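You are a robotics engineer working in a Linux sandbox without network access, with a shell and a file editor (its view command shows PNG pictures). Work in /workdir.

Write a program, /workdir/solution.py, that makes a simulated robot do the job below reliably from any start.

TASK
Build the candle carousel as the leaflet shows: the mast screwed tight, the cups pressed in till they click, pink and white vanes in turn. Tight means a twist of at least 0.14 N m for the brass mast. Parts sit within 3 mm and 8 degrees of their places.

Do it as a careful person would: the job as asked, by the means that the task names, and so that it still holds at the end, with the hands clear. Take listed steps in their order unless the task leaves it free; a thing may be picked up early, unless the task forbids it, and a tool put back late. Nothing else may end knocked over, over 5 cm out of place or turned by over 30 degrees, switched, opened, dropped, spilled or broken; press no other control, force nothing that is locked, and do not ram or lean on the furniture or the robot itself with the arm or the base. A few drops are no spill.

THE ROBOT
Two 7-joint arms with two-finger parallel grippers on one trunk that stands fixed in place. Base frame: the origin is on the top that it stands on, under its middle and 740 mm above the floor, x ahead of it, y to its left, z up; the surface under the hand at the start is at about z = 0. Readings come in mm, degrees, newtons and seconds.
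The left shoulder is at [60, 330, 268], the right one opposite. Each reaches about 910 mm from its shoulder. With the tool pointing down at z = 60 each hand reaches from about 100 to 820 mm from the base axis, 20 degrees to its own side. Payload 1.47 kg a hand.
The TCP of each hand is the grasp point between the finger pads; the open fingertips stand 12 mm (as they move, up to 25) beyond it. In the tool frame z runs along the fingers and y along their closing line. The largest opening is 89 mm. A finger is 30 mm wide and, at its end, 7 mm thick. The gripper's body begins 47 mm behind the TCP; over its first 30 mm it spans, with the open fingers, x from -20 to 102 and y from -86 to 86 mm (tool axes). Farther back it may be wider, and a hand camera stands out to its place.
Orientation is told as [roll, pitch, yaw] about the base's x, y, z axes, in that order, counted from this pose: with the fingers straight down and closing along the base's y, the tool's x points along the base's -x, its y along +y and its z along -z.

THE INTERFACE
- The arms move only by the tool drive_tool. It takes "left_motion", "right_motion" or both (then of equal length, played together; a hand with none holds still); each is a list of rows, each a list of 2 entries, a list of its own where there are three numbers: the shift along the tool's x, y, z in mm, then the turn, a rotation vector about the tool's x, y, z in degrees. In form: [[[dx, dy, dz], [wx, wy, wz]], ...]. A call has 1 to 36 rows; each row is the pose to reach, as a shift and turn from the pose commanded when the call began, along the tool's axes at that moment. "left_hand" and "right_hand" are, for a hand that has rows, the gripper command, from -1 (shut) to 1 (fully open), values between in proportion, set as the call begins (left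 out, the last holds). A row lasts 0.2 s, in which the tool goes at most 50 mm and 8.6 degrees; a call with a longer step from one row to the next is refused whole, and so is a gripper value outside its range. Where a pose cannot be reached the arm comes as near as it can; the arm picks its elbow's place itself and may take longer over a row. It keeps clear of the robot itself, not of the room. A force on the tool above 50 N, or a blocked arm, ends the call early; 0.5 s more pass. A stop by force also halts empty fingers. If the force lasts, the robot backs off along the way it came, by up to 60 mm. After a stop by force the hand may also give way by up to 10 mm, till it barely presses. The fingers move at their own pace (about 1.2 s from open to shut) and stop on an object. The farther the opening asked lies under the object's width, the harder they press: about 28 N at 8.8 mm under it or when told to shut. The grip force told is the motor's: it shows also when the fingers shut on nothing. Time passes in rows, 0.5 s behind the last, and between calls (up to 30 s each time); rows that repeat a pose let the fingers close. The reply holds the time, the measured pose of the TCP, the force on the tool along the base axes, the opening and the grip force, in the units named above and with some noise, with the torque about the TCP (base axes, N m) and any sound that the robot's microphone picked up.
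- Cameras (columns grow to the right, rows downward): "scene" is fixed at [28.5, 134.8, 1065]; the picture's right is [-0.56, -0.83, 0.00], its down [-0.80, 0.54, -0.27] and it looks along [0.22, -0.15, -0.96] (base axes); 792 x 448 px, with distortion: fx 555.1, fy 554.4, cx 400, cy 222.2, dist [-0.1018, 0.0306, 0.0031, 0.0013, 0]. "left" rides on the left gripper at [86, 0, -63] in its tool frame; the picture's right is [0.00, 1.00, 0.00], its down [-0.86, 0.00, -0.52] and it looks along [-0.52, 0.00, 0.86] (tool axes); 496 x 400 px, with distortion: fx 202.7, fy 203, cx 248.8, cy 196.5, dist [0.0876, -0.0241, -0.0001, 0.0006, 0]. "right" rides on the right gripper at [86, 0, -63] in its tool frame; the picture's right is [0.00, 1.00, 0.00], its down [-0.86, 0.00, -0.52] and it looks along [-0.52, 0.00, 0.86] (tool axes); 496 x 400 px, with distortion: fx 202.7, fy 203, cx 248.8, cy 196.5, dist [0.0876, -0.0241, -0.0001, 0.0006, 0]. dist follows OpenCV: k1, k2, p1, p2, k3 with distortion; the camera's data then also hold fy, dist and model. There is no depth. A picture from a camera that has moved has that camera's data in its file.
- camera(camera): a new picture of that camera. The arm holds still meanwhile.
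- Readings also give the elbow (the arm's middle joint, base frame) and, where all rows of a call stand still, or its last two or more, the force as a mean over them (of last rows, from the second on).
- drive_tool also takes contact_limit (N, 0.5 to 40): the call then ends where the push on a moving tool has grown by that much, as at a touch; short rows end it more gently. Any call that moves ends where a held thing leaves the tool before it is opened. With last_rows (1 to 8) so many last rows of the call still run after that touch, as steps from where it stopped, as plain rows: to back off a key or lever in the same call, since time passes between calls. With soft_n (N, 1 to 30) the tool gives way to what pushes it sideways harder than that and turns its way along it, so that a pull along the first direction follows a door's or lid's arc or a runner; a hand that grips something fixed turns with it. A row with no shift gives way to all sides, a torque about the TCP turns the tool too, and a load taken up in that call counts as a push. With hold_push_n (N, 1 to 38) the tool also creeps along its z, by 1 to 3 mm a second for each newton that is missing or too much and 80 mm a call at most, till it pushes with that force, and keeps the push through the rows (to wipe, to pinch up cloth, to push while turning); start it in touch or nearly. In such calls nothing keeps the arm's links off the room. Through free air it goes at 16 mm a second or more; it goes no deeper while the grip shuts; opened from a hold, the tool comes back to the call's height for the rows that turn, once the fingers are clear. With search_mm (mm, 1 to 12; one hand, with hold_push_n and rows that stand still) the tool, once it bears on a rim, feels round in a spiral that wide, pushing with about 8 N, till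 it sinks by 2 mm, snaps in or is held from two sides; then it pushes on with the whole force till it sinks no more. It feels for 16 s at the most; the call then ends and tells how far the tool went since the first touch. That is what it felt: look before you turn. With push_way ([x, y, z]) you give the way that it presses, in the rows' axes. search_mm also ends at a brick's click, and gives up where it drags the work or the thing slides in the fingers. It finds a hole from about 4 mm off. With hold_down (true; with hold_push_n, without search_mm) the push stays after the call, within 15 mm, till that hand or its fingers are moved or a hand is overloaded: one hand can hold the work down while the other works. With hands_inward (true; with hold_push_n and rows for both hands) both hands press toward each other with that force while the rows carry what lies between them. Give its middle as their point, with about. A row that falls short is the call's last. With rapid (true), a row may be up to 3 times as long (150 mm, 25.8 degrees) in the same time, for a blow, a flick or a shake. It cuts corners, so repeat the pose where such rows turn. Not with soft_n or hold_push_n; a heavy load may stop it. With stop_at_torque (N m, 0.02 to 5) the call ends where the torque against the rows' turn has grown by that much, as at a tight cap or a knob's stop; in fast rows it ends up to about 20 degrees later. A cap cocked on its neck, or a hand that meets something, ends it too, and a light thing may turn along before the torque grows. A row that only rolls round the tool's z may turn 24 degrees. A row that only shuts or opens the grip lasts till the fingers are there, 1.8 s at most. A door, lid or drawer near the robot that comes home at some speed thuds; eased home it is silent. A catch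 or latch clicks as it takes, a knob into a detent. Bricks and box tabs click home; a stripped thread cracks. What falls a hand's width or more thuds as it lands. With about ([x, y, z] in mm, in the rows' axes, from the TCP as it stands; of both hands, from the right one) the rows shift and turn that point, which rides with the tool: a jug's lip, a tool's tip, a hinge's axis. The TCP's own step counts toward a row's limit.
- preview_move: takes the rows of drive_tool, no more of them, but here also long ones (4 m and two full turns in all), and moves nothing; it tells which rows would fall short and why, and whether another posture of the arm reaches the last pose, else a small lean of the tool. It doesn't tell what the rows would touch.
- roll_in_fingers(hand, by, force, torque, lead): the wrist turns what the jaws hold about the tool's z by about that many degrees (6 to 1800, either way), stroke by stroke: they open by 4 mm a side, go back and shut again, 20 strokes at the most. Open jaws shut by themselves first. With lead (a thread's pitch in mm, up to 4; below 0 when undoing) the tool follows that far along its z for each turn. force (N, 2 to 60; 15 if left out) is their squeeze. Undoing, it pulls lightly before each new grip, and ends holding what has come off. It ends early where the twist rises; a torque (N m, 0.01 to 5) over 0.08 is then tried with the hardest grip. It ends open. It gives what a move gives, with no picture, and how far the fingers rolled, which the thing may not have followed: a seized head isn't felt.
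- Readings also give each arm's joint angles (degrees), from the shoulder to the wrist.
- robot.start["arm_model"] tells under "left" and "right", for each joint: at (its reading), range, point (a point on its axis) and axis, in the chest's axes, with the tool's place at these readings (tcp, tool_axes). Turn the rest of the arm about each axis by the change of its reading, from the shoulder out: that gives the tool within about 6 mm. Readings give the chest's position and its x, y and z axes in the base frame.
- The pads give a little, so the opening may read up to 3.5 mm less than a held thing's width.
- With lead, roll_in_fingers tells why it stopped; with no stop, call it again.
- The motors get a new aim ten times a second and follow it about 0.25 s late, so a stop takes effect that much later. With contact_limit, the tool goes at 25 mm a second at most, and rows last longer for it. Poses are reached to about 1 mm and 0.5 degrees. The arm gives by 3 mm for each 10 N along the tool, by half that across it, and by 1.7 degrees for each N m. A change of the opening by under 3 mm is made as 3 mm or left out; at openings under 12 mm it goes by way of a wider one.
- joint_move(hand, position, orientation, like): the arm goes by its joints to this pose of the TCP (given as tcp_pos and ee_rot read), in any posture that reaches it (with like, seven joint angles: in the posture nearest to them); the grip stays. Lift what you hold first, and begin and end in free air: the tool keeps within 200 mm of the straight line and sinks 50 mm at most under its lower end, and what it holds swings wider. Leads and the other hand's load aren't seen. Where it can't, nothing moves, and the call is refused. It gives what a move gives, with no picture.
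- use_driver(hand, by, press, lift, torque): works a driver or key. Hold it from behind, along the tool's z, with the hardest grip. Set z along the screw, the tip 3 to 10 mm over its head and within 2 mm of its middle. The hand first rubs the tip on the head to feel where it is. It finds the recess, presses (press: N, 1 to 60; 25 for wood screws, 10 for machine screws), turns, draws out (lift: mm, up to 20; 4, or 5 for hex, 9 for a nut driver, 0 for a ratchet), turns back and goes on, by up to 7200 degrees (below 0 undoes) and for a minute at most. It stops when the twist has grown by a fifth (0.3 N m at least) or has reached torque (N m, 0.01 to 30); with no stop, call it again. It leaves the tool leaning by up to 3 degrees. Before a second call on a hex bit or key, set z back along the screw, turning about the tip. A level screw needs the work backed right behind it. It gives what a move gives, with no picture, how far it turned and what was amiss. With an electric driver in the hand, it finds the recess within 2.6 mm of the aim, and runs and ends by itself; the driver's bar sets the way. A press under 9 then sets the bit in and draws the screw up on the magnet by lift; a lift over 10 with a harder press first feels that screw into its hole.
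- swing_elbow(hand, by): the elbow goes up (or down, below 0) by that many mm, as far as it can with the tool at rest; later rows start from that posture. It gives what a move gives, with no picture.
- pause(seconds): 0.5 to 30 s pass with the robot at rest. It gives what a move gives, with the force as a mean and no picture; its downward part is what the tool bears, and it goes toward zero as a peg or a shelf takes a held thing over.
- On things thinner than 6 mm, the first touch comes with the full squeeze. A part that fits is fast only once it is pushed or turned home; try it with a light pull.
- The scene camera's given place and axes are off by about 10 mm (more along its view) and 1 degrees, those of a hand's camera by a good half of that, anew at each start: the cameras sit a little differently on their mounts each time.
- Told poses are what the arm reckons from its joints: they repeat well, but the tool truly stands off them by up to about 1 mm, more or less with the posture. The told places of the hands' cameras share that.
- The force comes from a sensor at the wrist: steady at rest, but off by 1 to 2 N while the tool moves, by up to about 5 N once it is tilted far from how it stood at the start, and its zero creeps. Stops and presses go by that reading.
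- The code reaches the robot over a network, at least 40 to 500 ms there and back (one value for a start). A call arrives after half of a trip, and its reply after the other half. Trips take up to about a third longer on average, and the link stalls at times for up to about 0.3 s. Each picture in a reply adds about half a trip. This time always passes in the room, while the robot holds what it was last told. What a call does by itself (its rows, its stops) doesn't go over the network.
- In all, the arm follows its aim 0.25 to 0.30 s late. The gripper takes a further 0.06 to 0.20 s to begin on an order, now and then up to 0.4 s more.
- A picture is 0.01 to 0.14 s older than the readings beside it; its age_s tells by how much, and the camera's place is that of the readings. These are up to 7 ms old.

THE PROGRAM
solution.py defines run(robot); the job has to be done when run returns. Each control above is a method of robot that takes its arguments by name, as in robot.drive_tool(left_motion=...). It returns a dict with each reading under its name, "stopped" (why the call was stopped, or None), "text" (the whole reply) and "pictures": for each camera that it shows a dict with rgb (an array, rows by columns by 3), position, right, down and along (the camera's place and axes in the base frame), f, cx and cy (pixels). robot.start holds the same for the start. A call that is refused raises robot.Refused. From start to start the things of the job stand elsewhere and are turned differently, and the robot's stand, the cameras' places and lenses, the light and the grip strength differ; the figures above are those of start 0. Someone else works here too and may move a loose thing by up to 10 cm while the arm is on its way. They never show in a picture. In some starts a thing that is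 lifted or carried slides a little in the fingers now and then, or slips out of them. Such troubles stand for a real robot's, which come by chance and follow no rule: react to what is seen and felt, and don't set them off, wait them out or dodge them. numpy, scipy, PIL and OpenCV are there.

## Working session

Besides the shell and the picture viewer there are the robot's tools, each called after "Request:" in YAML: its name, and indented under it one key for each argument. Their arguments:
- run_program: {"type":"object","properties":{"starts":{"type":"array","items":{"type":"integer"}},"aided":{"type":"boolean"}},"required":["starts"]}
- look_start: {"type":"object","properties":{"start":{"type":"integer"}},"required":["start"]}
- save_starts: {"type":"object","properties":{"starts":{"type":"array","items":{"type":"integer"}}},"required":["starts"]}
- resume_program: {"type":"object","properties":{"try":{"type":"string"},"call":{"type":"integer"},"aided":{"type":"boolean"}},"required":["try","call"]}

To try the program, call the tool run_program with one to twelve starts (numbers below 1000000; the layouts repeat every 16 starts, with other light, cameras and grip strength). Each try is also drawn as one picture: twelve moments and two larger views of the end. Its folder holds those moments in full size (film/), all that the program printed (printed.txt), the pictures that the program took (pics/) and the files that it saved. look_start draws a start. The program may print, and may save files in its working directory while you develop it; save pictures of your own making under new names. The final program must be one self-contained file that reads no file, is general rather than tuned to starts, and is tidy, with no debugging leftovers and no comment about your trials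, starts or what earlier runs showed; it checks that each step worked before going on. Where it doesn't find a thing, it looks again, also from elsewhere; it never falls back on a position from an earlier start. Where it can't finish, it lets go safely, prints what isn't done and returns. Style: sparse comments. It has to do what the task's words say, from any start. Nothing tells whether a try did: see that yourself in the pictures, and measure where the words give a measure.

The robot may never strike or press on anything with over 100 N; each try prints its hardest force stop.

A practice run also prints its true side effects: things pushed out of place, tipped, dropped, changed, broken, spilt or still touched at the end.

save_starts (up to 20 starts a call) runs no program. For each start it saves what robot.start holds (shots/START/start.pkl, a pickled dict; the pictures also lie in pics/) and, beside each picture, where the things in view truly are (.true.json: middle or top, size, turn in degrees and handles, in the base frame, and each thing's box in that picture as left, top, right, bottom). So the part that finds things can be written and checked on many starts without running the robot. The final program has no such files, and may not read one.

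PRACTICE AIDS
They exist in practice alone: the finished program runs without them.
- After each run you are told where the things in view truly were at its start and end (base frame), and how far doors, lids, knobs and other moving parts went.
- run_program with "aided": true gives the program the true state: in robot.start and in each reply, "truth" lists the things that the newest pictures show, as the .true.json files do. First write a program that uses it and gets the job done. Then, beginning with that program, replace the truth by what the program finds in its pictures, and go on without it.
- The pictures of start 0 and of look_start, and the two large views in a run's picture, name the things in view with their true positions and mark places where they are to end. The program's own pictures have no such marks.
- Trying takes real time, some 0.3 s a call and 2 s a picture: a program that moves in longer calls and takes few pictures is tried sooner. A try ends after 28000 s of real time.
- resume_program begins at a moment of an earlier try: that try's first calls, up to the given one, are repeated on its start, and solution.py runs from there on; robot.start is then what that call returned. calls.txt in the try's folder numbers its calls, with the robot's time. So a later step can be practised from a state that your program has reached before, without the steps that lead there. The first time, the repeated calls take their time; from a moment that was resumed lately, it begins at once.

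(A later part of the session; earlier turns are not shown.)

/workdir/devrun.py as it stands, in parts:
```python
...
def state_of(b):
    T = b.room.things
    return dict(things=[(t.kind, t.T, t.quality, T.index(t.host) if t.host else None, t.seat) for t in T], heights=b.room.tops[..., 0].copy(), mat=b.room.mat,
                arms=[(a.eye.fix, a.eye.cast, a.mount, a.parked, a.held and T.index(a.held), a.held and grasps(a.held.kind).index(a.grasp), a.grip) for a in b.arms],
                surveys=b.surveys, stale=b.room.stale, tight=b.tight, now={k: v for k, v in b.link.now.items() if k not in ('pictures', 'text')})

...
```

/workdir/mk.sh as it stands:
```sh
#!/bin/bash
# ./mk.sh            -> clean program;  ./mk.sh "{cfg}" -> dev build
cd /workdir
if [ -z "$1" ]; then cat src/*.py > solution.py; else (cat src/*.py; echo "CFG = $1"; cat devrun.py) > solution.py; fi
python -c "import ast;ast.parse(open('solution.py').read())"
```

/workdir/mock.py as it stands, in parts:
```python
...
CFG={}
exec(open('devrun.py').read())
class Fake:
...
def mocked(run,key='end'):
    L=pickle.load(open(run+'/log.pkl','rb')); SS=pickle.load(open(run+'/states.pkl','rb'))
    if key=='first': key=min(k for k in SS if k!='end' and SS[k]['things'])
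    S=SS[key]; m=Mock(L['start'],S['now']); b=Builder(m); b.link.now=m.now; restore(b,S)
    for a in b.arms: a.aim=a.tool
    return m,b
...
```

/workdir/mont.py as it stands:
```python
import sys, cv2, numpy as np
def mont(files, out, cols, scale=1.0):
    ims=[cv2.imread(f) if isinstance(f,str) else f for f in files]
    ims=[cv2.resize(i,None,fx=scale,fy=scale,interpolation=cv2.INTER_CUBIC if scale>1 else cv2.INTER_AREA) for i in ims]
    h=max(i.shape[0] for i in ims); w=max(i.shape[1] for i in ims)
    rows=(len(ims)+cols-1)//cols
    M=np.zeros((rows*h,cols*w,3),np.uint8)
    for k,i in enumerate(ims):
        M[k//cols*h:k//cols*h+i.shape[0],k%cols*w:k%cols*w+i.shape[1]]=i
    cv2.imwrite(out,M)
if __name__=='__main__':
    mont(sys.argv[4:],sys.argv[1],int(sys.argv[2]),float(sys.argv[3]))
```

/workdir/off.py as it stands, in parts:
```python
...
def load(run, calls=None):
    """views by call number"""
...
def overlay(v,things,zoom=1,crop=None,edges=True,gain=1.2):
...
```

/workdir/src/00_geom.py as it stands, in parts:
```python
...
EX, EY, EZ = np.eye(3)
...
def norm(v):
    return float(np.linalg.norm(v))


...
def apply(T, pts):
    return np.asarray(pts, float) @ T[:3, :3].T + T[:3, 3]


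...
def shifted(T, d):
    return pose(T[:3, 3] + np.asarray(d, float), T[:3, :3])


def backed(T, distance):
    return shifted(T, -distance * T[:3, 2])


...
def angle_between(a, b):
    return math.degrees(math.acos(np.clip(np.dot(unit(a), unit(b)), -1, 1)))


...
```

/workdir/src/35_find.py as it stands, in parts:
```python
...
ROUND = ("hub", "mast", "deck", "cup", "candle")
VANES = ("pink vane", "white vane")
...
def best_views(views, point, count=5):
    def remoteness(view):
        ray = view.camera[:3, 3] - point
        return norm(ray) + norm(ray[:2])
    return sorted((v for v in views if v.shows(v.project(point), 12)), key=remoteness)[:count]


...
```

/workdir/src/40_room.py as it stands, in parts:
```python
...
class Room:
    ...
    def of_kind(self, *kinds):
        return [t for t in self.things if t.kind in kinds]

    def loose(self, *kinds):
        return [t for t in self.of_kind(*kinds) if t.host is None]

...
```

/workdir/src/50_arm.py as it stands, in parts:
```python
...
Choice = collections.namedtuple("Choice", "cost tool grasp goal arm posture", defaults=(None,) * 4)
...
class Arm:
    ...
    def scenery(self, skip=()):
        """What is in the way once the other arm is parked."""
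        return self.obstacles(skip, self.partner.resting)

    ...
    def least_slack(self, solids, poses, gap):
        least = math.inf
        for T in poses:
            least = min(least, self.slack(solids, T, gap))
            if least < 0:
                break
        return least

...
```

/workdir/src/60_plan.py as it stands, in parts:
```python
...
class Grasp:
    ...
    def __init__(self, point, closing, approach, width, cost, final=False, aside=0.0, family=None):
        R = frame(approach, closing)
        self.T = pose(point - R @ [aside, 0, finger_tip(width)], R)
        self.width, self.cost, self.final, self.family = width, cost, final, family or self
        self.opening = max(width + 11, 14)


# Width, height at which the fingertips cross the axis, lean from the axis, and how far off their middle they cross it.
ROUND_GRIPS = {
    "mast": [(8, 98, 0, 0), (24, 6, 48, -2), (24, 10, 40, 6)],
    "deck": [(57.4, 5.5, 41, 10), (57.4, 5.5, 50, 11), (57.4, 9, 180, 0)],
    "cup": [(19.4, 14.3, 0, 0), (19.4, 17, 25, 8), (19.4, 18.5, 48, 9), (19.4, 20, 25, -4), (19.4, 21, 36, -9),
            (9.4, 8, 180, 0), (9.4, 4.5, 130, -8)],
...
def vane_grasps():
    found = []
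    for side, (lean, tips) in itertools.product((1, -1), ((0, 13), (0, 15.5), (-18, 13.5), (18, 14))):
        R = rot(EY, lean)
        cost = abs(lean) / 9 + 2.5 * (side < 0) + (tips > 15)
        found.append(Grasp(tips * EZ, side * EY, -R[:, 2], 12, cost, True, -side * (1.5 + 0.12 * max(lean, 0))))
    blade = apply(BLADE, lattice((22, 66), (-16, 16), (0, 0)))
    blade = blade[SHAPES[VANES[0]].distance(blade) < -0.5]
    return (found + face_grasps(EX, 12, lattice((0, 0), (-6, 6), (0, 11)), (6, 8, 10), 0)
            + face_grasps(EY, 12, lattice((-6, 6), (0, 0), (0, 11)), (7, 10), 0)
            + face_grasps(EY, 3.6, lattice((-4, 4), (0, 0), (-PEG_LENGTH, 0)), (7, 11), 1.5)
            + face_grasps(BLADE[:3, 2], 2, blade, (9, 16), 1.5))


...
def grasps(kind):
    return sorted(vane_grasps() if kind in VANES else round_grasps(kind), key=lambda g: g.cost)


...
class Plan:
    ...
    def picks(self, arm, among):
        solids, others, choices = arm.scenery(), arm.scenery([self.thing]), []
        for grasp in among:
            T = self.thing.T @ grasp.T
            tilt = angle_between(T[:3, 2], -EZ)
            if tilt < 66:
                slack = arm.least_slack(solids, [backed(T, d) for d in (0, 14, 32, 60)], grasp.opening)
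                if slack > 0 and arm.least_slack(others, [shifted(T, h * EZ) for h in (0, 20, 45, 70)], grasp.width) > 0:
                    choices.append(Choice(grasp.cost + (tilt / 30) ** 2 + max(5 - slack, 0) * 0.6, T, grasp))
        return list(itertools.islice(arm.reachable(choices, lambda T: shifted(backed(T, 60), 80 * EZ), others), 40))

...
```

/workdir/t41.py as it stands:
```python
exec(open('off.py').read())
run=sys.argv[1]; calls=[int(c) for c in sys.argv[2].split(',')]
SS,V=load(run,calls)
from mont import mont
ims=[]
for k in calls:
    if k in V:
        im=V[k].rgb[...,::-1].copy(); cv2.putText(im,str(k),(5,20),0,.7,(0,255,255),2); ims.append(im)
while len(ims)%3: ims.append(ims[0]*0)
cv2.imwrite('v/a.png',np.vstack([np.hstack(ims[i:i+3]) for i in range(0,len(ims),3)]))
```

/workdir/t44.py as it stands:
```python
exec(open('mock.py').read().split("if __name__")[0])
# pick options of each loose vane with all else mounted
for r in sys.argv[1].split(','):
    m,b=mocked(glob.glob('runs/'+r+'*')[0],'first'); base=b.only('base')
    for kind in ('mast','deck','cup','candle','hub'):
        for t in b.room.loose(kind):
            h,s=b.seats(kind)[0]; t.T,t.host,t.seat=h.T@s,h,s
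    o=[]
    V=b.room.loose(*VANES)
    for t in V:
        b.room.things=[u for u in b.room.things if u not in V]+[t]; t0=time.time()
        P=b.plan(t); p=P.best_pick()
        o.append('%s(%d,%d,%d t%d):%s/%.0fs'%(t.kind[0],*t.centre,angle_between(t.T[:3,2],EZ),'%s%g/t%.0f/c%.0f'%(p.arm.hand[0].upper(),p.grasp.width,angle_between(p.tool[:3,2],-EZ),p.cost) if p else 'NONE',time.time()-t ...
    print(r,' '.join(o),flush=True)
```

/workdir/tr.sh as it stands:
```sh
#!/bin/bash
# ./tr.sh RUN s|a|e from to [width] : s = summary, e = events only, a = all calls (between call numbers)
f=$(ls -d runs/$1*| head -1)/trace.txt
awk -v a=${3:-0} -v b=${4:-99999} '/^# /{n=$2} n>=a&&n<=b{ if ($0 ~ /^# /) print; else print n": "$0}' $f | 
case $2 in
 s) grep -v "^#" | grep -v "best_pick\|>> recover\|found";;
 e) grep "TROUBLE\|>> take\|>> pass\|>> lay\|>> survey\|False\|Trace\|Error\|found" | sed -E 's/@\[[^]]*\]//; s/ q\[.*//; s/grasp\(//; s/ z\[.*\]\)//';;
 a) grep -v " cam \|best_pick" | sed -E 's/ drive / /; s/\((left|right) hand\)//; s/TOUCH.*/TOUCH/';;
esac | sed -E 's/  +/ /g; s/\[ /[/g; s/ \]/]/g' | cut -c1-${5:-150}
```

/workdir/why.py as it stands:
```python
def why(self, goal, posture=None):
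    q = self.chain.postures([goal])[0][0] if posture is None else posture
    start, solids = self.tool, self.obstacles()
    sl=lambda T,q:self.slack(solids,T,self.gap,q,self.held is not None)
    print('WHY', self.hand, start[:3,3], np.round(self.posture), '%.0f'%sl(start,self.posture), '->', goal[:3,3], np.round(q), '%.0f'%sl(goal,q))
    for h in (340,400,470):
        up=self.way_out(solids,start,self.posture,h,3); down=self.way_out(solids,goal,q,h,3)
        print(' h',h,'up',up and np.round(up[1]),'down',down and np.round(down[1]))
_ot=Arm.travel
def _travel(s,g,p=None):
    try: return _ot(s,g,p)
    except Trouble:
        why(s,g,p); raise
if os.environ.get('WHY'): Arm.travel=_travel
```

```bash
cd /workdir && cat > t45.py <<'E'
exec(open('mock.py').read().split("if __name__")[0])
r=sys.argv[1]; c=np.array(eval(sys.argv[2]),float)
m,b=mocked(glob.glob('runs/'+r+'*')[0],'first'); t=min(b.room.loose(*ROUND,*VANES),key=lambda t:norm(t.centre-c))
SS,V=load(r); V={k:v for k,v in V.items() if k<45}
cv2.imwrite('v/a.png',np.hstack([overlay(v,[t]+b.room.of_kind('vane tray'),3,(t.centre,60)) for v in best_views(list(V.values()),t.centre,4)]))
arm=b.arms[1]; solids=arm.scenery(); rows=[]
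for g in grasps(t.kind):
    T=t.T@g.T; tilt=angle_between(T[:3,2],-EZ)
    if tilt<66:
        s=[(arm.least_slack([u],[backed(T,d) for d in (0,14,32,60)],g.opening),getattr(u,'kind','robot')) for u in solids if norm(u.centre-t.centre)<250]
        rows.append((round(min(s)[0],1),min(s)[1],g.width,round(tilt),g.final))
print(t.T[:3,3],t.T[:3,:3].round(2)); print(sorted(rows,reverse=True)[:14])
E
python t45.py 033_start1 350,-94,20 | sed 's/np.float64//g'
```

```text
[ 351.4 -124.1   26.5] [[ 0.1 -0.9 -0.5]
 [ 0.9 -0.1  0.3]
 [-0.3 -0.4  0.8]]
[((-0.4), 'vane tray', 12, 26, True), ((-0.4), 'vane tray', 12, 26, True), ((-2.1), 'vane tray', 12, 46, True), ((-2.3), 'vane tray', 12, 46, True), ((-2.5), 'vane tray', 12, 33, True), ((-2.5), 'vane tray', 12, 33, True), ((-3.2), 'vane tray', 12, 33, True), ((-3.7), 'vane tray', 12, 33, True), ((-6.9), 'vane tray', 12, 55, False), ((-6.9), 'vane tray', 12, 55, False), ((-6.9), 'vane tray', 12, 55, False), ((-6.9), 'vane tray', 12, 55, False), ((-6.9), 'vane tray', 3.6, 40, False), ((-6.9), 'vane tray', 3.6, 40, False)]
```

View /workdir/v/a.png

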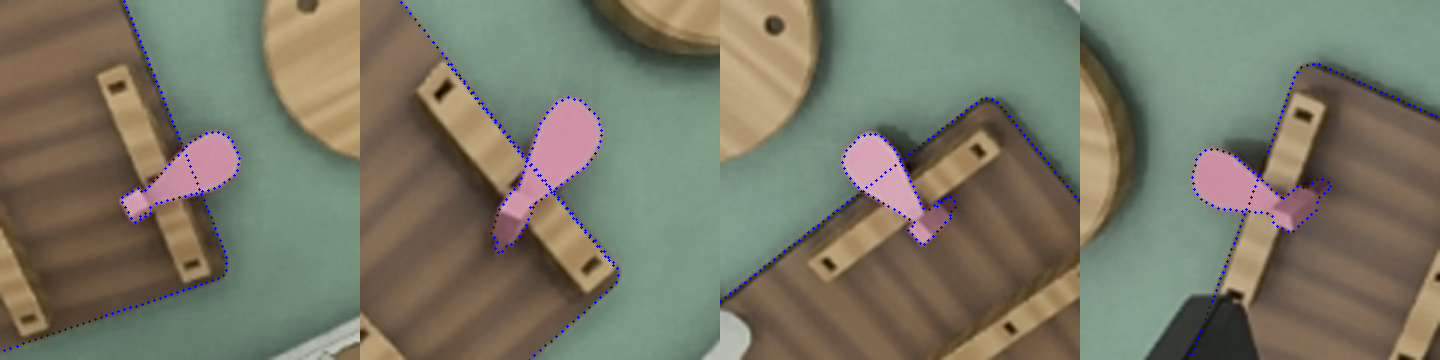

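```bash
cd /workdir && cat > ed.py <<'E'
def sub(p,a,b,n=1):
    import glob
    p=glob.glob('/workdir/src/%s*'%p)[0] if len(p)==2 else p
    s=open(p).read(); assert s.count(a)>=1,(p,a); open(p,'w').write(s.replace(a,b) if n==0 else s.replace(a,b,n))
E
python - <<'E'
from ed import sub
sub('60','''        self.opening = max(width + 11, 14)
''','''        self.opening = max(width + 11, 14)

    def narrowed(self):
        """The same grasp with the fingers less wide open, for tight places."""
        twin = copy.copy(self)
        twin.opening, twin.cost = max(self.width + 6, 13), self.cost + 5
        return twin
''')
sub('60','''((0, 13), (0, 15.5), (-18, 13.5), (18, 14))):''','''((0, 13), (0, 15.5), (-18, 13.5), (18, 14), (0, 17.5), (-30, 15), (30, 16))):''')
sub('60',"2.5 * (side < 0) + (tips > 15)","2.5 * (side < 0) + max(tips - 15, 0) * 2")
sub('60','''            if tilt < 66:
                slack = arm.least_slack(solids, [backed(T, d) for d in (0, 14, 32, 60)], grasp.opening)
                if slack > 0 and arm.least_slack(others, [shifted(T, h * EZ) for h in (0, 20, 45, 70)], grasp.width) > 0:
                    choices.append(Choice(grasp.cost + (tilt / 30) ** 2 + max(5 - slack, 0) * 0.6, T, grasp))
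''','''            if tilt < 66 and arm.least_slack(others, [shifted(T, h * EZ) for h in (0, 20, 45, 70)], grasp.width) > -1:
                for way in (grasp, grasp.narrowed()):
                    slack = arm.least_slack(solids, [backed(T, d) for d in (0, 14, 32, 60)], way.opening)
                    if slack > -1:
                        choices.append(Choice(way.cost + (tilt / 30) ** 2 + max(5 - slack, 0) * 0.6 + 6 * (slack < 0), T, way))
                    if slack > 0:
                        break
''')
sub('50',"            if least < 0:\n","            if least < -1:\n")
sub('devrun.py',"a.held and grasps(a.held.kind).index(a.grasp)","a.held and [g.T is a.grasp.T for g in grasps(a.held.kind)].index(True)")
E
timeout 570 python t44.py 033_start1,033_start0,029_start3,029_start5,029_start8,032_start9,032_start10,032_start11,032_start12,032_start13,032_start14,032_start15 | sed -E 's/\([^)]*\)//g; s/\/[0-9]+s//g'
```

```text
033_start1 p:L12/t27/c7 p:R2/t47/c12 p:R2/t30/c9 w:R12/t20/c13 w:L12/t3/c12 w:L12/t7/c12
033_start0 p:R2/t51/c14 p:L12/t2/c1 p:R2/t31/c9 w:R12/t2/c12 w:R12/t16/c15 w:R2/t47/c13
029_start3 p:R12/t3/c12 p:L2/t30/c9 p:R2/t41/c11 w:R12/t2/c12 w:R2/t51/c15 w:R2/t31/c9
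029_start5 p:L12/t2/c12 p:L12/t1/c1 p:L2/t54/c12 w:R12/t1/c12 w:L12/t20/c13 w:R2/t51/c13
029_start8 p:L2/t31/c9 p:R2/t31/c9 p:L12/t8/c9 w:L12/t2/c12 w:L2/t47/c11 w:L2/t31/c9
032_start9 p:L12/t1/c12 p:R2/t32/c11 p:R2/t32/c9 w:L12/t18/c12 w:L2/t52/c16 w:R12/t9/c9
032_start10 p:R2/t48/c13 p:R12/t2/c12 p:R12/t2/c12 w:R2/t32/c9 w:L12/t6/c10 w:R2/t32/c9
032_start11 p:R12/t15/c14 p:R12/t1/c1 p:R2/t48/c12 w:NONE w:L12/t1/c12 w:R2/t47/c13
032_start12 p:R2/t35/c9 p:R2/t31/c9 p:R2/t30/c11 w:R12/t1/c12 w:L12/t9/c9 w:R2/t14/c9
032_start13 p:R12/t33/c16 p:R12/t2/c12 p:R2/t33/c10 w:R2/t47/c11 w:R2/t32/c9 w:L2/t33/c9
032_start14 p:R2/t45/c10 p:R2/t30/c9 p:R12/t9/c11 w:R12/t10/c9 w:R12/t5/c21
032_start15 p:L12/t12/c11 p:NONE p:R2/t60/c15 w:R2/t35/c10 w:L2/t34/c9
```

```bash
cd /workdir && python t44.py 032_start11,032_start15 | grep -o "[pw]([^)]*):NONE"; sed -i 's/^arm=b.arms\[1\]/arm=b.arms[int(sys.argv[3]) if len(sys.argv)>3 else 1]/' t45.py; ./mk.sh "{}"
```

```text
w(495,-240,16 t64):NONE
p(462,-183,14 t31):NONE
```

Request:
run_program:
  starts: [2,4,6,7]
  aided: true

```text
start 2: the program ran to its end; ended at 1807 s after 891 calls; force stops 0; side effects: none; picture: runs/037_start2/film.png
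truly, at the start (base frame, mm): carousel base middle [383.0, 442.0, 17.0], turned -9.0 degrees; toadstool deck middle [445.0, 754.0, 28.0], turned -87.0 degrees; red chime candle middle [342.0, 770.0, 39.0], turned -87.0 degrees; red chime candle middle [345.0, 730.0, 39.0], turned -87.0 degrees; red chime candle middle [347.0, 690.0, 39.0], turned -87.0 degrees; red chime candle middle [349.0, 651.0, 39.0], turned -87.0 degrees; rotor hub middle [195.0, 199.0, 34.0], turned 134.0 degrees; pink vane middle [199.0, 338.0, 8.0], turned -134.0 degrees; white vane middle [183.0, 534.0, 12.0], turned 162.0 degrees; pink vane middle [558.0, 118.0, 9.0], turned -123.0 degrees; white vane middle [407.0, 38.0, 15.0], turned -160.0 degrees; pink vane middle [520.0, 335.0, 8.0], turned 100.0 degrees; white vane middle [532.0, 83.0, 21.0], turned -55.0 degrees; brass mast middle [456.0, 666.0, 92.0], turned -87.0 degrees; brass candle cup middle [88.0, 635.0, 13.0], turned -96.0 degrees; brass candle cup middle [124.0, 479.0, 13.0], turned 172.0 degrees
truly, at the end (base frame, mm): carousel base middle [351.0, 408.0, 17.0], turned 9.0 degrees; toadstool deck middle [351.0, 408.0, 72.0], turned -142.0 degrees; red chime candle middle [342.0, 770.0, 39.0], turned -87.0 degrees; red chime candle middle [345.0, 730.0, 39.0], turned -87.0 degrees; red chime candle middle [347.0, 690.0, 39.0], turned -87.0 degrees; red chime candle middle [349.0, 651.0, 39.0], turned -87.0 degrees; rotor hub middle [195.0, 199.0, 34.0], turned 134.0 degrees; pink vane middle [199.0, 338.0, 8.0], turned -134.0 degrees; white vane middle [183.0, 534.0, 12.0], turned 162.0 degrees; pink vane middle [558.0, 118.0, 9.0], turned -123.0 degrees; white vane middle [380.0, 8.0, 15.0], turned 164.0 degrees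; pink vane middle [520.0, 335.0, 8.0], turned 100.0 degrees; white vane middle [532.0, 83.0, 21.0], turned -55.0 degrees; brass mast middle [351.0, 408.0, 106.0], turned 117.0 degrees; brass candle cup middle [88.0, 635.0, 13.0], turned -96.0 degrees; brass candle cup middle [124.0, 479.0, 13.0], turned 172.0 degrees
Setback: the mast is not seen in its place.
Setback: the mast has to be taken afresh.
Setback: no mast is found where it can be taken.
Setback: no mast is found where it can be taken.
Setback: no deck is found where it can be taken.
Setback: the deck is not seen in its place.
Setback: the deck is not seen in its place.
Setback: the deck has to be taken afresh.
Setback: the deck is not seen in its place.
Setback: the deck is not seen in its place.
Setback: the deck is not seen in its place.
Not done: mount a deck, mount a cup, mount a cup, mount a cup, mount a cup, mount a candle, mount a candle, mount a candle, mount a candle, mount a hub, mount a pink vane, mount a white vane, mount a pink vane, mount a white vane, mount a pink vane, mount a white vane.
calls 891 pics 210 cpu 359 left 16

start 4: the program ran to its end; ended at 3242 s after 1710 calls; force stops 0; side effects: none; picture: runs/037_start4/film.png
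truly, at the start (base frame, mm): carousel base middle [357.0, -55.0, 17.0], turned -90.0 degrees; toadstool deck middle [272.0, 320.0, 16.0], turned -57.0 degrees; red chime candle middle [331.0, 237.0, 39.0], turned -90.0 degrees; red chime candle middle [331.0, 197.0, 39.0], turned -90.0 degrees; red chime candle middle [331.0, 157.0, 39.0], turned -90.0 degrees; red chime candle middle [331.0, 117.0, 39.0], turned -90.0 degrees; rotor hub middle [298.0, -306.0, 46.0], turned 75.0 degrees; pink vane middle [477.0, -332.0, 16.0], turned 92.0 degrees; white vane middle [482.0, -71.0, 8.0], turned 86.0 degrees; pink vane middle [342.0, -201.0, 22.0], turned 49.0 degrees; white vane middle [470.0, -255.0, 15.0], turned -32.0 degrees; pink vane middle [241.0, -461.0, 12.0], turned 177.0 degrees; white vane middle [241.0, -132.0, 15.0], turned 6.0 degrees; brass mast middle [439.0, 127.0, 92.0], turned -90.0 degrees; brass candle cup middle [225.0, 33.0, 13.0], turned 110.0 degrees; brass candle cup middle [189.0, -117.0, 13.0], turned -2.0 degrees
truly, at the end (base frame, mm): carousel base middle [350.0, -58.0, 17.0], turned -110.0 degrees; toadstool deck middle [350.0, -58.0, 68.0], turned -141.0 degrees; red chime candle middle [298.0, -82.0, 62.0], turned 178.0 degrees; red chime candle middle [403.0, -34.0, 62.0], turned 72.0 degrees; red chime candle middle [374.0, -111.0, 62.0], turned -159.0 degrees; red chime candle middle [326.0, -5.0, 62.0], turned -57.0 degrees; rotor hub middle [298.0, -306.0, 46.0], turned 75.0 degrees; pink vane middle [477.0, -332.0, 16.0], turned 92.0 degrees; white vane middle [482.0, -71.0, 8.0], turned 86.0 degrees; pink vane middle [342.0, -201.0, 22.0], turned 49.0 degrees; white vane middle [470.0, -255.0, 15.0], turned -32.0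 degrees; pink vane middle [241.0, -461.0, 12.0], turned 177.0 degrees; white vane middle [241.0, -132.0, 15.0], turned 6.0 degrees; brass mast middle [350.0, -58.0, 102.0], turned 105.0 degrees; brass candle cup middle [375.0, -111.0, 26.0], turned 131.0 degrees; brass candle cup middle [298.0, -82.0, 26.0], turned 104.0 degrees
Setback: the cup is not seen in its place.
Setback: the candle does not go in.
Setback: the carousel is not where it was.
Setback: the candle does not go in.
Setback: the candle does not go in.
Setback: the candle does not go in.
Setback: the candle does not go in.
Setback: the candle is not seen in its place.
Setback: no candle is found where it can be taken.
Setback: no candle is found where it can be taken.
Setback: no candle is found where it can be taken.
Setback: no candle is found where it can be taken.
Setback: no candle is found where it can be taken.
Setback: no candle is found where it can be taken.
Setback: no candle is found where it can be taken.
Setback: no candle is found where it can be taken.
Setback: no candle is found where it can be taken.
Not done: mount a candle, mount a hub, mount a pink vane, mount a white vane, mount a pink vane, mount a white vane, mount a pink vane, mount a white vane.
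calls 1710 pics 349 cpu 371 left 8

start 6: the program ran to its end; ended at 934 s after 475 calls; force stops 0; side effects: none; picture: runs/037_start6/film.png
truly, at the start (base frame, mm): carousel base middle [362.0, 33.0, 17.0], turned -87.0 degrees; toadstool deck middle [444.0, 311.0, 28.0], turned -89.0 degrees; red chime candle middle [342.0, 331.0, 39.0], turned -89.0 degrees; red chime candle middle [343.0, 291.0, 39.0], turned -89.0 degrees; red chime candle middle [344.0, 251.0, 39.0], turned -89.0 degrees; red chime candle middle [344.0, 211.0, 39.0], turned -89.0 degrees; rotor hub middle [199.0, -251.0, 34.0], turned -175.0 degrees; pink vane middle [326.0, -202.0, 24.0], turned -136.0 degrees; white vane middle [483.0, -320.0, 14.0], turned -56.0 degrees; pink vane middle [241.0, -6.0, 8.0], turned 82.0 degrees; white vane middle [205.0, -128.0, 14.0], turned 161.0 degrees; pink vane middle [312.0, -355.0, 18.0], turned -17.0 degrees; white vane middle [501.0, -19.0, 8.0], turned 79.0 degrees; brass mast middle [452.0, 223.0, 92.0], turned -89.0 degrees; brass candle cup middle [248.0, 432.0, 13.0], turned 147.0 degrees; brass candle cup middle [182.0, 89.0, 13.0], turned 166.0 degrees
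truly, at the end (base frame, mm): carousel base middle [367.0, 28.0, 17.0], turned -88.0 degrees; toadstool deck middle [368.0, 29.0, 68.0], turned -158.0 degrees; red chime candle middle [406.0, 71.0, 62.0], turned 156.0 degrees; red chime candle middle [343.0, 291.0, 39.0], turned -89.0 degrees; red chime candle middle [343.0, 251.0, 39.0], turned -89.0 degrees; red chime candle middle [344.0, 211.0, 39.0], turned -89.0 degrees; rotor hub middle [199.0, -251.0, 34.0], turned -175.0 degrees; pink vane middle [326.0, -202.0, 24.0], turned -136.0 degrees; white vane middle [483.0, -320.0, 14.0], turned -56.0 degrees; pink vane middle [241.0, -6.0, 8.0], turned 82.0 degrees; pink vane middle [312.0, -355.0, 18.0], turned -17.0 degrees; white vane middle [501.0, -19.0, 8.0], turned 79.0 degrees; brass mast middle [367.0, 28.0, 102.0], turned -118.0 degrees; brass candle cup middle [325.0, 68.0, 26.0], turned -119.0 degrees; brass candle cup middle [407.0, 71.0, 26.0], turned 97.0 degrees; brass candle cup middle [328.0, -14.0, 26.0], turned 120.0 degrees
Setback: the mast is not tight yet.
Setback: the carousel is not where it was.
Setback: the candle is not where it was.
Setback: the right arm finds no free way.
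Setback: the right arm finds no free way.
Setback: the right arm finds no free way.
Setback: the right arm finds no free way.
Setback: the right arm finds no free way.
Setback: the right arm finds no free way.
Not done: mount a candle, mount a candle, mount a candle, mount a hub, mount a pink vane, mount a white vane, mount a pink vane, mount a white vane, mount a pink vane, mount a white vane.
calls 475 pics 84 cpu 183 left 10

start 7: the program ran to its end; ended at 4096 s after 2014 calls; force stops 0; side effects: none; picture: runs/037_start7/film.png
truly, at the start (base frame, mm): carousel base middle [348.0, -89.0, 17.0], turned -85.0 degrees; toadstool deck middle [451.0, 224.0, 28.0], turned -84.0 degrees; red chime candle middle [347.0, 235.0, 39.0], turned -84.0 degrees; red chime candle middle [352.0, 195.0, 39.0], turned -84.0 degrees; red chime candle middle [356.0, 156.0, 39.0], turned -84.0 degrees; red chime candle middle [360.0, 116.0, 39.0], turned -84.0 degrees; rotor hub middle [206.0, -267.0, 46.0], turned -51.0 degrees; pink vane middle [500.0, -150.0, 8.0], turned 6.0 degrees; white vane middle [510.0, 5.0, 8.0], turned 52.0 degrees; pink vane middle [537.0, -338.0, 8.0], turned -145.0 degrees; white vane middle [205.0, -418.0, 21.0], turned -58.0 degrees; pink vane middle [350.0, -451.0, 17.0], turned 74.0 degrees; white vane middle [380.0, -290.0, 24.0], turned -9.0 degrees; brass mast middle [466.0, 137.0, 92.0], turned -84.0 degrees; brass candle cup middle [105.0, 158.0, 13.0], turned -154.0 degrees; brass candle cup middle [95.0, 72.0, 13.0], turned 86.0 degrees
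truly, at the end (base frame, mm): carousel base middle [345.0, -82.0, 17.0], turned -134.0 degrees; toadstool deck middle [345.0, -83.0, 68.0], turned -108.0 degrees; red chime candle middle [344.0, -24.0, 62.0], turned -8.0 degrees; red chime candle middle [346.0, -141.0, 62.0], turned -114.0 degrees; red chime candle middle [287.0, -83.0, 62.0], turned -162.0 degrees; red chime candle middle [403.0, -82.0, 62.0], turned -67.0 degrees; rotor hub middle [346.0, -83.0, 192.0], turned -42.0 degrees; pink vane middle [359.0, -24.0, 204.0], turned 78.0 degrees; white vane middle [431.0, 33.0, 8.0], turned 34.0 degrees; pink vane middle [391.0, -124.0, 201.0], turned -42.0 degrees; white vane middle [404.0, -65.0, 202.0], turned 18.0 degrees; pink vane middle [288.0, -101.0, 205.0], turned -164.0 degrees; white vane middle [332.0, -142.0, 203.0], turned -105.0 degrees; brass mast middle [345.0, -82.0, 102.0], turned -149.0 degrees; brass candle cup middle [287.0, -83.0, 26.0], turned 38.0 degrees; brass candle cup middle [403.0, -82.0, 26.0], turned 91.0 degrees
Setback: the mast is not tight yet.
Setback: the cup is not seen in its place.
Setback: the cup is not seen in its place.
Setback: the left arm finds no free way.
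Setback: the left arm finds no free way.
Setback: the pink vane has to be taken afresh.
Setback: the left arm fell short.
Setback: the pink vane has to be taken afresh.
Setback: the right arm fell short.
Setback: the carousel is not where it was.
Setback: the white vane has to be taken afresh.
Setback: the carousel is not where it was.
Setback: the white vane has to be taken afresh.
Setback: the left arm fell short.
Setback: the carousel is not where it was.
Setback: the carousel is not where it was.
Not done: mount a white vane.
calls 2014 pics 407 cpu 651 left 1
```

```bash
cd /workdir; ./tr.sh 037_start2 s 40 140 125 | grep -v "====" | head -40
```

```text
42: track mast@[456.8 666.2 92.] t0 y6 q0.81 True TRUE [-0.8 -0.2 0.] t0 y-87
50: grip [-1.3 0. -7.1] [-0. 0. -0.] chg 6.7/0.0 q0.46 TRUE [0. 1.3 -17.5] t0 y-98
50: >> put left choice(0.0 left tilt0 q[-19 -19 0 149 0 49 -118])
52: grip [-3. 0. -15.4] [-0. 0. -0.] chg 8.5/0.0 q0.48 TRUE [0.8 3. -9.7] t1 y-114
52: track base@[383.5 441.4 17.5] t0 y36 q0.92 True TRUE [-0.5 0.6 -0.5] t0 y-9
54: grip [-3.3 0. -16.5] [-0. 0. -0.] chg 1.1/0.0 q0.54 TRUE [1.1 2.9 -9.] t0 y-114
54: track base@[383.5 441.5 17.5] t0 y36 q0.93 True TRUE [-0.5 0.5 -0.5] t0 y-9
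61: sink mast aim [0. -0.] at [0.9 -0.2 19.3] miss cam [0. -1.]
63: grip [-2.9 0. -14.9] [-0. 0. -0.] chg 1.6/0.0 q0.52 TRUE [1.1 3.4 -10.3] t0 y-114
63: track base@[383.7 441.6 17.5] t0 y36 q0.92 True TRUE [-0.7 0.4 -0.5] t0 y-9
70: sink mast aim [-0.5 -0.] at [0.1 -0.1 -4.1] IN cam [0. -1.]
70: >> run_down left
79: track base@[383.8 441.8 17.5] t0 y36 q0.87 True TRUE [-0.8 0.2 -0.5] t0 y-9
79: !! TROUBLE in put the mast is not seen in its place
79: >> survey
121: track base@[383.4 442. 17.5] t0 y36 q0.85 True TRUE [-0.4 -0. -0.5] t0 y-9
126: track mast@[426.4 543.7 20.3] t105 y-32 q0.72 True TRUE [-0.4 0.3 0.7] t104 y119
126: >> take mast@[426.4 543.7 20.3] t105 y-32 q0.72 choice(38.7 left grasp(w24 z[0.4 0.6 -0.7] y[-0.9 0.5 0.]) tilt57 q[-65 
130: track mast@[426.3 543.7 19.7] t105 y-32 q0.77 True TRUE [-0.3 0.3 1.3] t104 y119
138: grip [0.7 0. -0.5] [-0. 0.2 0.] chg 1.4/0.0 q0.70 TRUE [0.3 0.6 3.1] t104 y119
138: >> lay_down left
```

```bash
cd /workdir && ./tr.sh 037_start2 a 43 79 170 | grep "^#" | cut -c3-; python t41.py 037_start2 42,50,52,54,63,79
```

```text
43 L 4 t95 [456.2 666.1 168.9] [0 0 96] F [0.1 0.1 0.3] g 18.9
44 L 2 t96 [456.6 666.2 166.9] [0 0 96] F [0. 0.1 0.1] g 18.9
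45 L 2 t97 [456.5 666.1 164.7] [0 0 96] F [-0.2 0. 0.4] g 18.9
46 L 7 contact=4 t99 [456.6 666.1 134.] [0 0 96] F [-0.1 0.1 0.] g 18.4
47 L 3 left_ha=-1.0 t101 [456.6 666.1 135.3] [0 0 96] F [0. 0.2 0.] g 8.0
48 L 6 t103 [456.6 666.2 159.9] [0 0 96] F [-0.1 0.1 -0.2] g 7.7
49 L 4 t104 [457. 665.9 204.4] [0 0 96] F [-0.1 0.1 -1.5] g 7.7
51 L 9 t107 [383.6 443.7 206.9] [0 0 81] F [-0.1 0. -1.2] g 7.7
53 L 3 t109 [384.3 444.3 191.3] [0 0 81] F [-0.3 0.3 -1.3] g 7.7
55 L 2 t111 [384.3 444.2 184.3] [0 0 81] F [0. 0. -1.2] g 7.7
56 L 2 t112 [383.8 445.1 183.1] [0 0 81] F [-0.1 -0.1 -1.3] g 7.7
57 L 2 t113 [383.7 445. 180.7] [0 0 81] F [-0.1 -0.1 -1.] g 7.7
58 L 2 t114 [385.4 444.9 180.7] [0 0 81] F [-0.2 0.4 3.4] g 7.7
59 L 2 t115 [386.2 445.5 180.6] [0 0 81] F [-0.4 0.8 8.1] g 7.7
60 L 16 contact=3 t116 [385.4 444.7 180.5] [0 0 81] F [0.1 0.3 0.1] g 7.7 stopped in row 3 : TOUCH
61 L 4 hold_pu=6 t118 [384.6 445.5 180.6] [0 0 81] F [-0.2 0. 5.3] g 7.7
62 L 4 t119 [383.5 445. 187.] [0 0 81] F [-0.1 0.2 -1.7] g 7.7
64 L 2 t121 [384. 444.1 183.3] [0 0 81] F [-0.2 0. -1.2] g 7.7
65 L 2 t122 [383.7 443.8 181.3] [0 0 81] F [0. -0.2 -1.3] g 7.7
66 L 2 t123 [384.3 445.1 180.7] [0 0 81] F [0.6 0.1 2.2] g 7.7
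67 L 2 t124 [384.5 445. 180.6] [0 0 81] F [-0.2 0.2 7.6] g 7.7
68 L 2 t125 [386.7 445.5 180.3] [0 0 81] F [-0.1 0.6 16.7] g 7.7
69 L 2 t126 [383.6 444.7 175.9] [0 0 81] F [0. 0.9 18.7] g 7.7
70 L 15 contact=3 t130 [383.8 444.7 155.6] [0 0 81] F [0.3 0.9 18.] g 7.7
71 L roll_ 0 by=1800 force=12 torque=0.04 lead=1.0 t144 [383.6 445.1 152.2] [0 0 81] F [0. 0.2 0.2] g 0.0 fingers rolled: 1.0 strokes: 1 stopped: the grip shut on nothi
72 L 2 left_ha=-0.64 t145 [383.6 445.1 152.1] [0 0 81] F [0.2 0.1 0.1] g 16.0
73 L 6 t147 [383.8 445.2 171.6] [0 0 81] F [-0.1 0.1 0.] g 16.0
74 L 4 t148 [383.2 445.5 202.] [0 0 81] F [0.2 0.1 -0.1] g 16.0
75 L 2 left_ha=-0.32 t150 [383.2 445.5 201.9] [0 0 81] F [-0.1 0. 0.] g 30.1
76 L 3 t151 [386.7 402.1 253.7] [0 0 90] F [-0.2 0.2 0.] g 30.1
78 L 10 t154 [419.8 424.8 252.3] [0 0 150] F [-0.1 0.1 0.1] g 30.1
```

View /workdir/v/a.png

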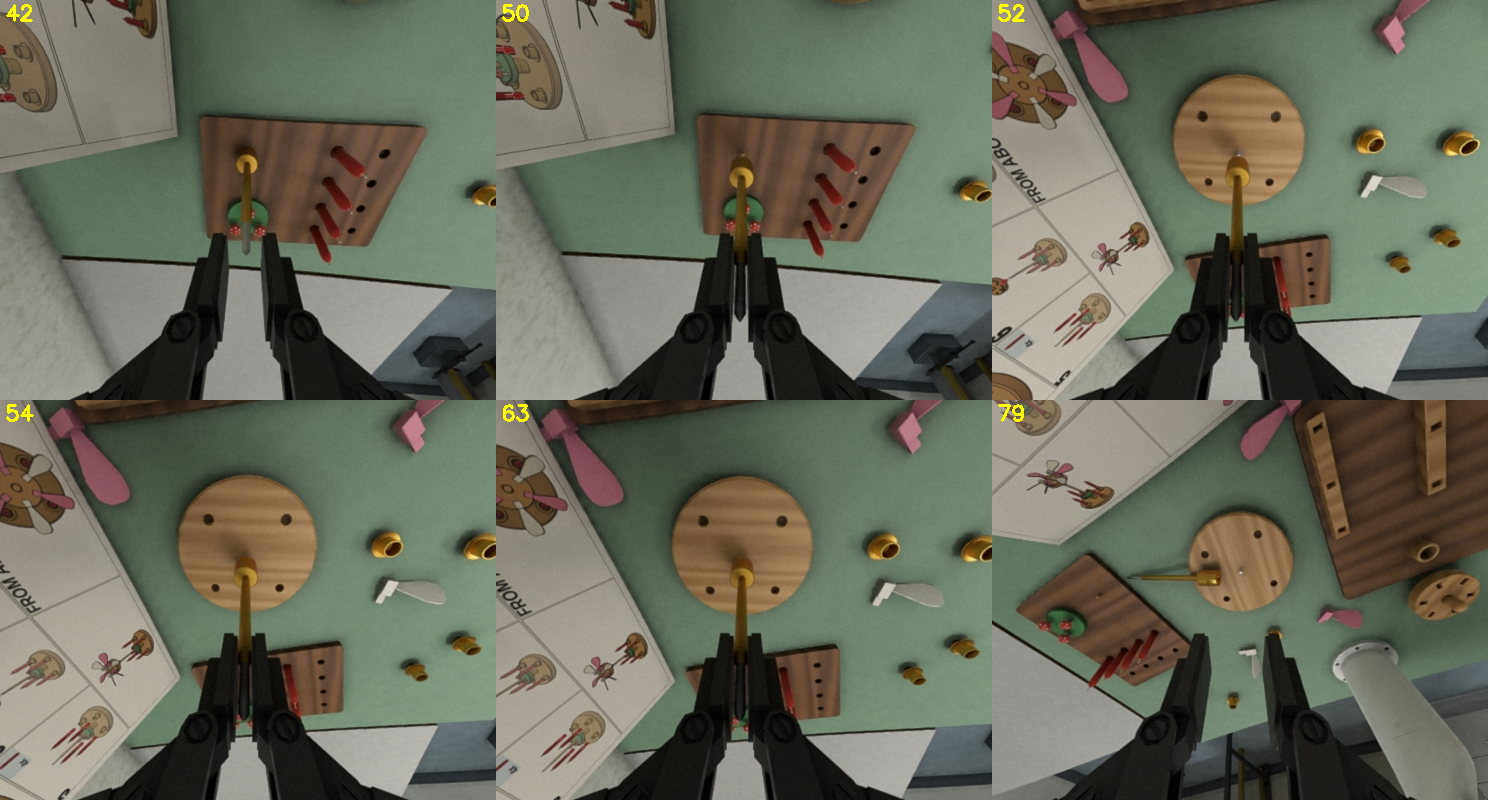

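```bash
cd /workdir && ./tr.sh 037_start4 s 380 760 125 | grep -v "====\|track base" | sed -E 's/^([0-9]+): +/\1 /; s/track //' | awk 'NR<=62' | cut -c1-105
```

```text
389 in_place cup [0.3 -0.2 2.] [0. -0. -0.] True
402 cup@[188.7 -118.2 12.4] t0 y12 q0.73 True TRUE [0.3 1.2 0.6] t0 y-2
402 >> take cup@[188.7 -118.2 12.4] t0 y12 q0.73 choice(4.3 right grasp(w19.4 z[-0. -0. -1.] y[-0.9 -0.5 
406 cup@[189. -118. 12.6] t0 y12 q0.76 True TRUE [0. 1. 0.4] t0 y-2
414 grip [0.2 0. 0.2] [0. -0.1 -0.] chg 0.4/0.0 q0.66 TRUE [-0.5 -0.1 -0.1] t0 y-3
414 >> put right choice(1.3 right tilt0 q[46 -2 0 154 0 28 -8])
419 grip [0.3 0. 0.7] [0. -0.1 -0.] chg 0.5/0.0 q0.58 TRUE [-0.1 -0.2 -0.1] t1 y100
421 grip [0.3 0. 1.] [0. -0.1 -0.] chg 0.2/0.0 q0.50 TRUE [0.6 0.3 -0.5] t1 y100
427 sink cup aim [0. -0.] at [-0. 0.2 3.3] IN cam [1. -1.]
439 in_place cup [-0.3 0.1 0.9] [0. -0. 0.1] True
449 candle@[330.2 236.9 43.] t3 y-6 q0.68 True TRUE [0.8 0.1 -4.] t0 y-90
449 >> take candle@[330.2 236.9 43.] t3 y-6 q0.68 choice(0.5 left grasp(w13 z[-0. -0. -1.] y[0.9 0.5 0.])
453 candle@[330.1 236.7 42.5] t0 y-6 q0.60 True TRUE [0.9 0.3 -3.5] t0 y-90
461 grip [-7. 0. 5.1] [0. 5. -0.] chg 8.5/5.1 q0.42 TRUE [2.3 -4.2 -8.3] t0 y-90
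461 >> put left choice(0.0 left tilt5 q[61 10 0 132 -4 34 27])
465 grip [-6.9 0. 5.4] [0. 5. -0.] chg 0.3/0.0 q0.32 TRUE [-3.4 2.5 -9.4] t5 y119
465 cup@[301.2 -81.1 24.5] t0 y114 q0.65 True TRUE [0.8 0.1 1.5] t0 y99
467 grip [-6.8 0. 5.6] [-0. 5. -0.] chg 0.2/0.0 q0.32 TRUE [-3.1 2.2 -9.] t5 y119
467 cup@[301. -80.9 24.5] t0 y114 q0.76 True TRUE [1. -0.1 1.5] t0 y99
474 sink candle aim [0. -0.] at [-1.1 0.7 7.1] miss cam [-0. 1.]
476 grip [-6.6 0. 6.8] [-0. 5. -0.] chg 1.2/0.0 q0.27 TRUE [-3.1 2.2 -10.7] t4 y119
476 cup@[295.4 -81.3 24.5] t0 y114 q0.71 True TRUE [1.6 -0.7 2.5] t0 y103
483 sink candle aim [0.5 -0.2] at [-0.9 4.2 19.7] miss cam [-1. 1.]
485 grip [-6.6 0. 7.1] [-0. 18.4 -0.] chg 0.3/13.3 q0.37 TRUE [-0.1 0.5 -9.1] t3 y119
485 cup@[296.2 -81.4 24.5] t0 y114 q0.60 True TRUE [0.8 -0.6 1.5] t0 y104
492 sink candle aim [0.5 -0.2] at [-0. 0.2 18.3] miss cam [-0. 1.]
494 grip [-6.5 0. 7.2] [-0. 18.4 -0.] chg 0.2/0.0 q0.31 TRUE [1. -1.5 -9.4] t9 y118
494 cup@[297.5 -81.7 24.5] t0 y114 q0.51 True TRUE [-0.5 -0.3 1.5] t0 y104
501 sink candle aim [0.5 -1.] at [0.7 -0.6 18.6] miss cam [-0. 1.]
503 grip [-6.7 0. 6.8] [-0. 18.4 -0.] chg 0.5/0.0 q0.36 TRUE [1.8 -1. -8.6] t8 y118
503 cup@[296.7 -82.4 24.5] t0 y114 q0.54 True TRUE [0.3 0.4 1.5] t0 y104
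510 sink candle aim [-1. -1.2] at [-0.8 -0.3 17.8] miss cam [-0. 1.]
512 grip [-6.9 0. 6.2] [-0. 18.4 -0.] chg 0.6/0.0 q0.34 TRUE [0.7 -1.3 -8.6] t7 y118
512 cup@[296.4 -82.4 24.5] t0 y114 q0.57 True TRUE [0.6 0.4 1.5] t0 y104
519 sink candle aim [1. 1.3] at [0.8 2. 17.7] miss cam [-0. 1.]
521 grip [-6.6 0. 6.9] [-0. 18.4 -0.] chg 0.8/0.0 q0.32 TRUE [1.5 -1.1 -8.3] t7 y118
521 cup@[297.7 -82.2 24.5] t0 y114 q0.55 True TRUE [-0.7 0.2 1.5] t0 y104
528 sink candle aim [-0.3 -2.] at [0.3 -1.2 18.] miss cam [-0. 1.]
530 grip [-6.7 0. 6.7] [-0. 18.4 -0.] chg 0.3/0.0 q0.34 TRUE [1.1 -0.6 -8.2] t6 y118
530 cup@[297.1 -82.4 24.5] t0 y114 q0.66 True TRUE [-0.1 0.4 1.5] t0 y104
537 sink candle aim [2. 0.3] at [1.8 1.4 18.2] miss cam [-0. 1.]
539 grip [-6.8 0. 5.9] [-0. 21.1 -0.] chg 0.8/2.7 q0.37 TRUE [1.5 -0.9 -7.1] t5 y118
539 cup@[296.9 -81.8 24.5] t0 y114 q0.58 True TRUE [0.1 -0.2 1.5] t0 y104
546 sink candle aim [-1.8 -1.5] at [-1.7 -0.5 16.9] miss cam [-0. 1.]
548 grip [-6.7 0. 6.1] [-0. 21.1 -0.] chg 0.2/0.0 q0.32 TRUE [2.1 -1.6 -7.4] t8 y118
548 cup@[297. -82.4 24.5] t0 y114 q0.54 True TRUE [-0. 0.4 1.5] t0 y104
555 sink candle aim [2.2 -0.7] at [1.9 -0.2 16.9] miss cam [-0. 1.]
557 grip [-6.9 0. 5.7] [-0. 21.1 -0.] chg 0.4/0.0 q0.38 TRUE [2.4 -1.5 -7.6] t8 y118
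557 cup@[297.1 -82.4 24.5] t0 y114 q0.56 True TRUE [-0.1 0.4 1.5] t0 y104
564 sink candle aim [-0.8 -2.5] at [-0.2 -2.1 16.2] miss cam [-0. 1.]
566 grip [-6.9 0. 5.6] [-0. 21.1 -0.] chg 0.2/0.0 q0.40 TRUE [1.6 -1.8 -7.] t8 y117
566 cup@[297. -82.7 24.5] t0 y114 q0.53 True TRUE [0. 0.7 1.5] t0 y104
573 sink candle aim [-1.3 2.] at [-1. 3.1 16.8] miss cam [-0. 1.]
574 !! TROUBLE in put the candle does not go in
574 >> put left choice(0.0 left tilt21 q[69 21 -1 114 -21 59 135])
579 grip [-6.3 0. 7.] [-0. 21.1 -0.] chg 1.6/0.0 q0.43 TRUE [1.3 2.6 -8.5] t7 y-152
579 cup@[297.1 -82.7 24.5] t0 y114 q0.50 True TRUE [-0.1 0.7 1.5] t0 y104
581 grip [-6.5 0. 6.7] [-0. 21.1 -0.] chg 0.4/0.0 q0.32 TRUE [1.2 1.9 -7.6] t7 y-152
581 cup@[296.6 -82.7 24.5] t0 y114 q0.56 True TRUE [0.4 0.7 1.5] t0 y104
588 sink candle aim [-0. 0.] at [0.9 -0. 17.4] miss cam [-0. 1.]
590 grip [-6.3 0. 7.1] [-0. 21.1 -0.] chg 0.5/0.0 q0.45 TRUE [1.4 2.1 -9.] t7 y-152
590 cup@[296.5 -82.6 24.5] t0 y114 q0.48 True TRUE [0.5 0.6 1.5] t0 y104
```

```bash
cd /workdir && cat > t46.py <<'E'
exec(open('off.py').read())
# crops round the TCP:  run calls [radius zoom ahead]
run=sys.argv[1]; calls=[int(c) for c in sys.argv[2].split(',')]; r,z,ahead=[int(a) for a in (sys.argv[3:]+[60,3,35][len(sys.argv)-3:])]
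SS,V=load(run,calls); ims=[]
for k in calls:
    if k in V:
        im=overlay(V[k],[],z,(apply(V[k].tool,[0,0,ahead]),r)); cv2.putText(im,str(k),(5,20),0,.7,(0,255,255),2); ims.append(im)
n=min(len(ims),1500//ims[0].shape[1])
while len(ims)%n: ims.append(ims[0]*0)
cv2.imwrite('v/a.png',np.vstack([np.hstack(ims[i:i+n]) for i in range(0,len(ims),n)]))
E
python t46.py 037_start4 461,465,467,476 90 2 25; ./tr.sh 037_start4 a 457 462 | grep "^#"
```

```text
# 457 L 8 contact=4 t1080 [330.2 236.6 69.8] [0 0 -66] F [0.5 -0.4 0.2] g 24.5 head pan, tilt: [-15.9, 64.4]
# 458 L 3 left_ha=-1.0 t1082 [330.3 236.6 69.9] [0 0 -66] F [0.6 -0.4 0.1] g 12.8 head pan, tilt: [-15.9, 64.4]
# 459 L 7 t1084 [329.8 236.8 95.] [0 0 -66] F [0.6 -0.4 0.] g 12.8 head pan, tilt: [-15.9, 64.4]
# 460 L 4 t1086 [329.7 236.7 140.2] [0 0 -66] F [0.6 -0.6 0.] g 12.8 head pan, tilt: [-15.9, 64.4]
# 462 L 3 t1088 [329.6 236.7 199.6] [0 0 -66] F [0.5 -0.3 -0.1] g 12.8 head pan, tilt: [-15.9, 64.4]
```

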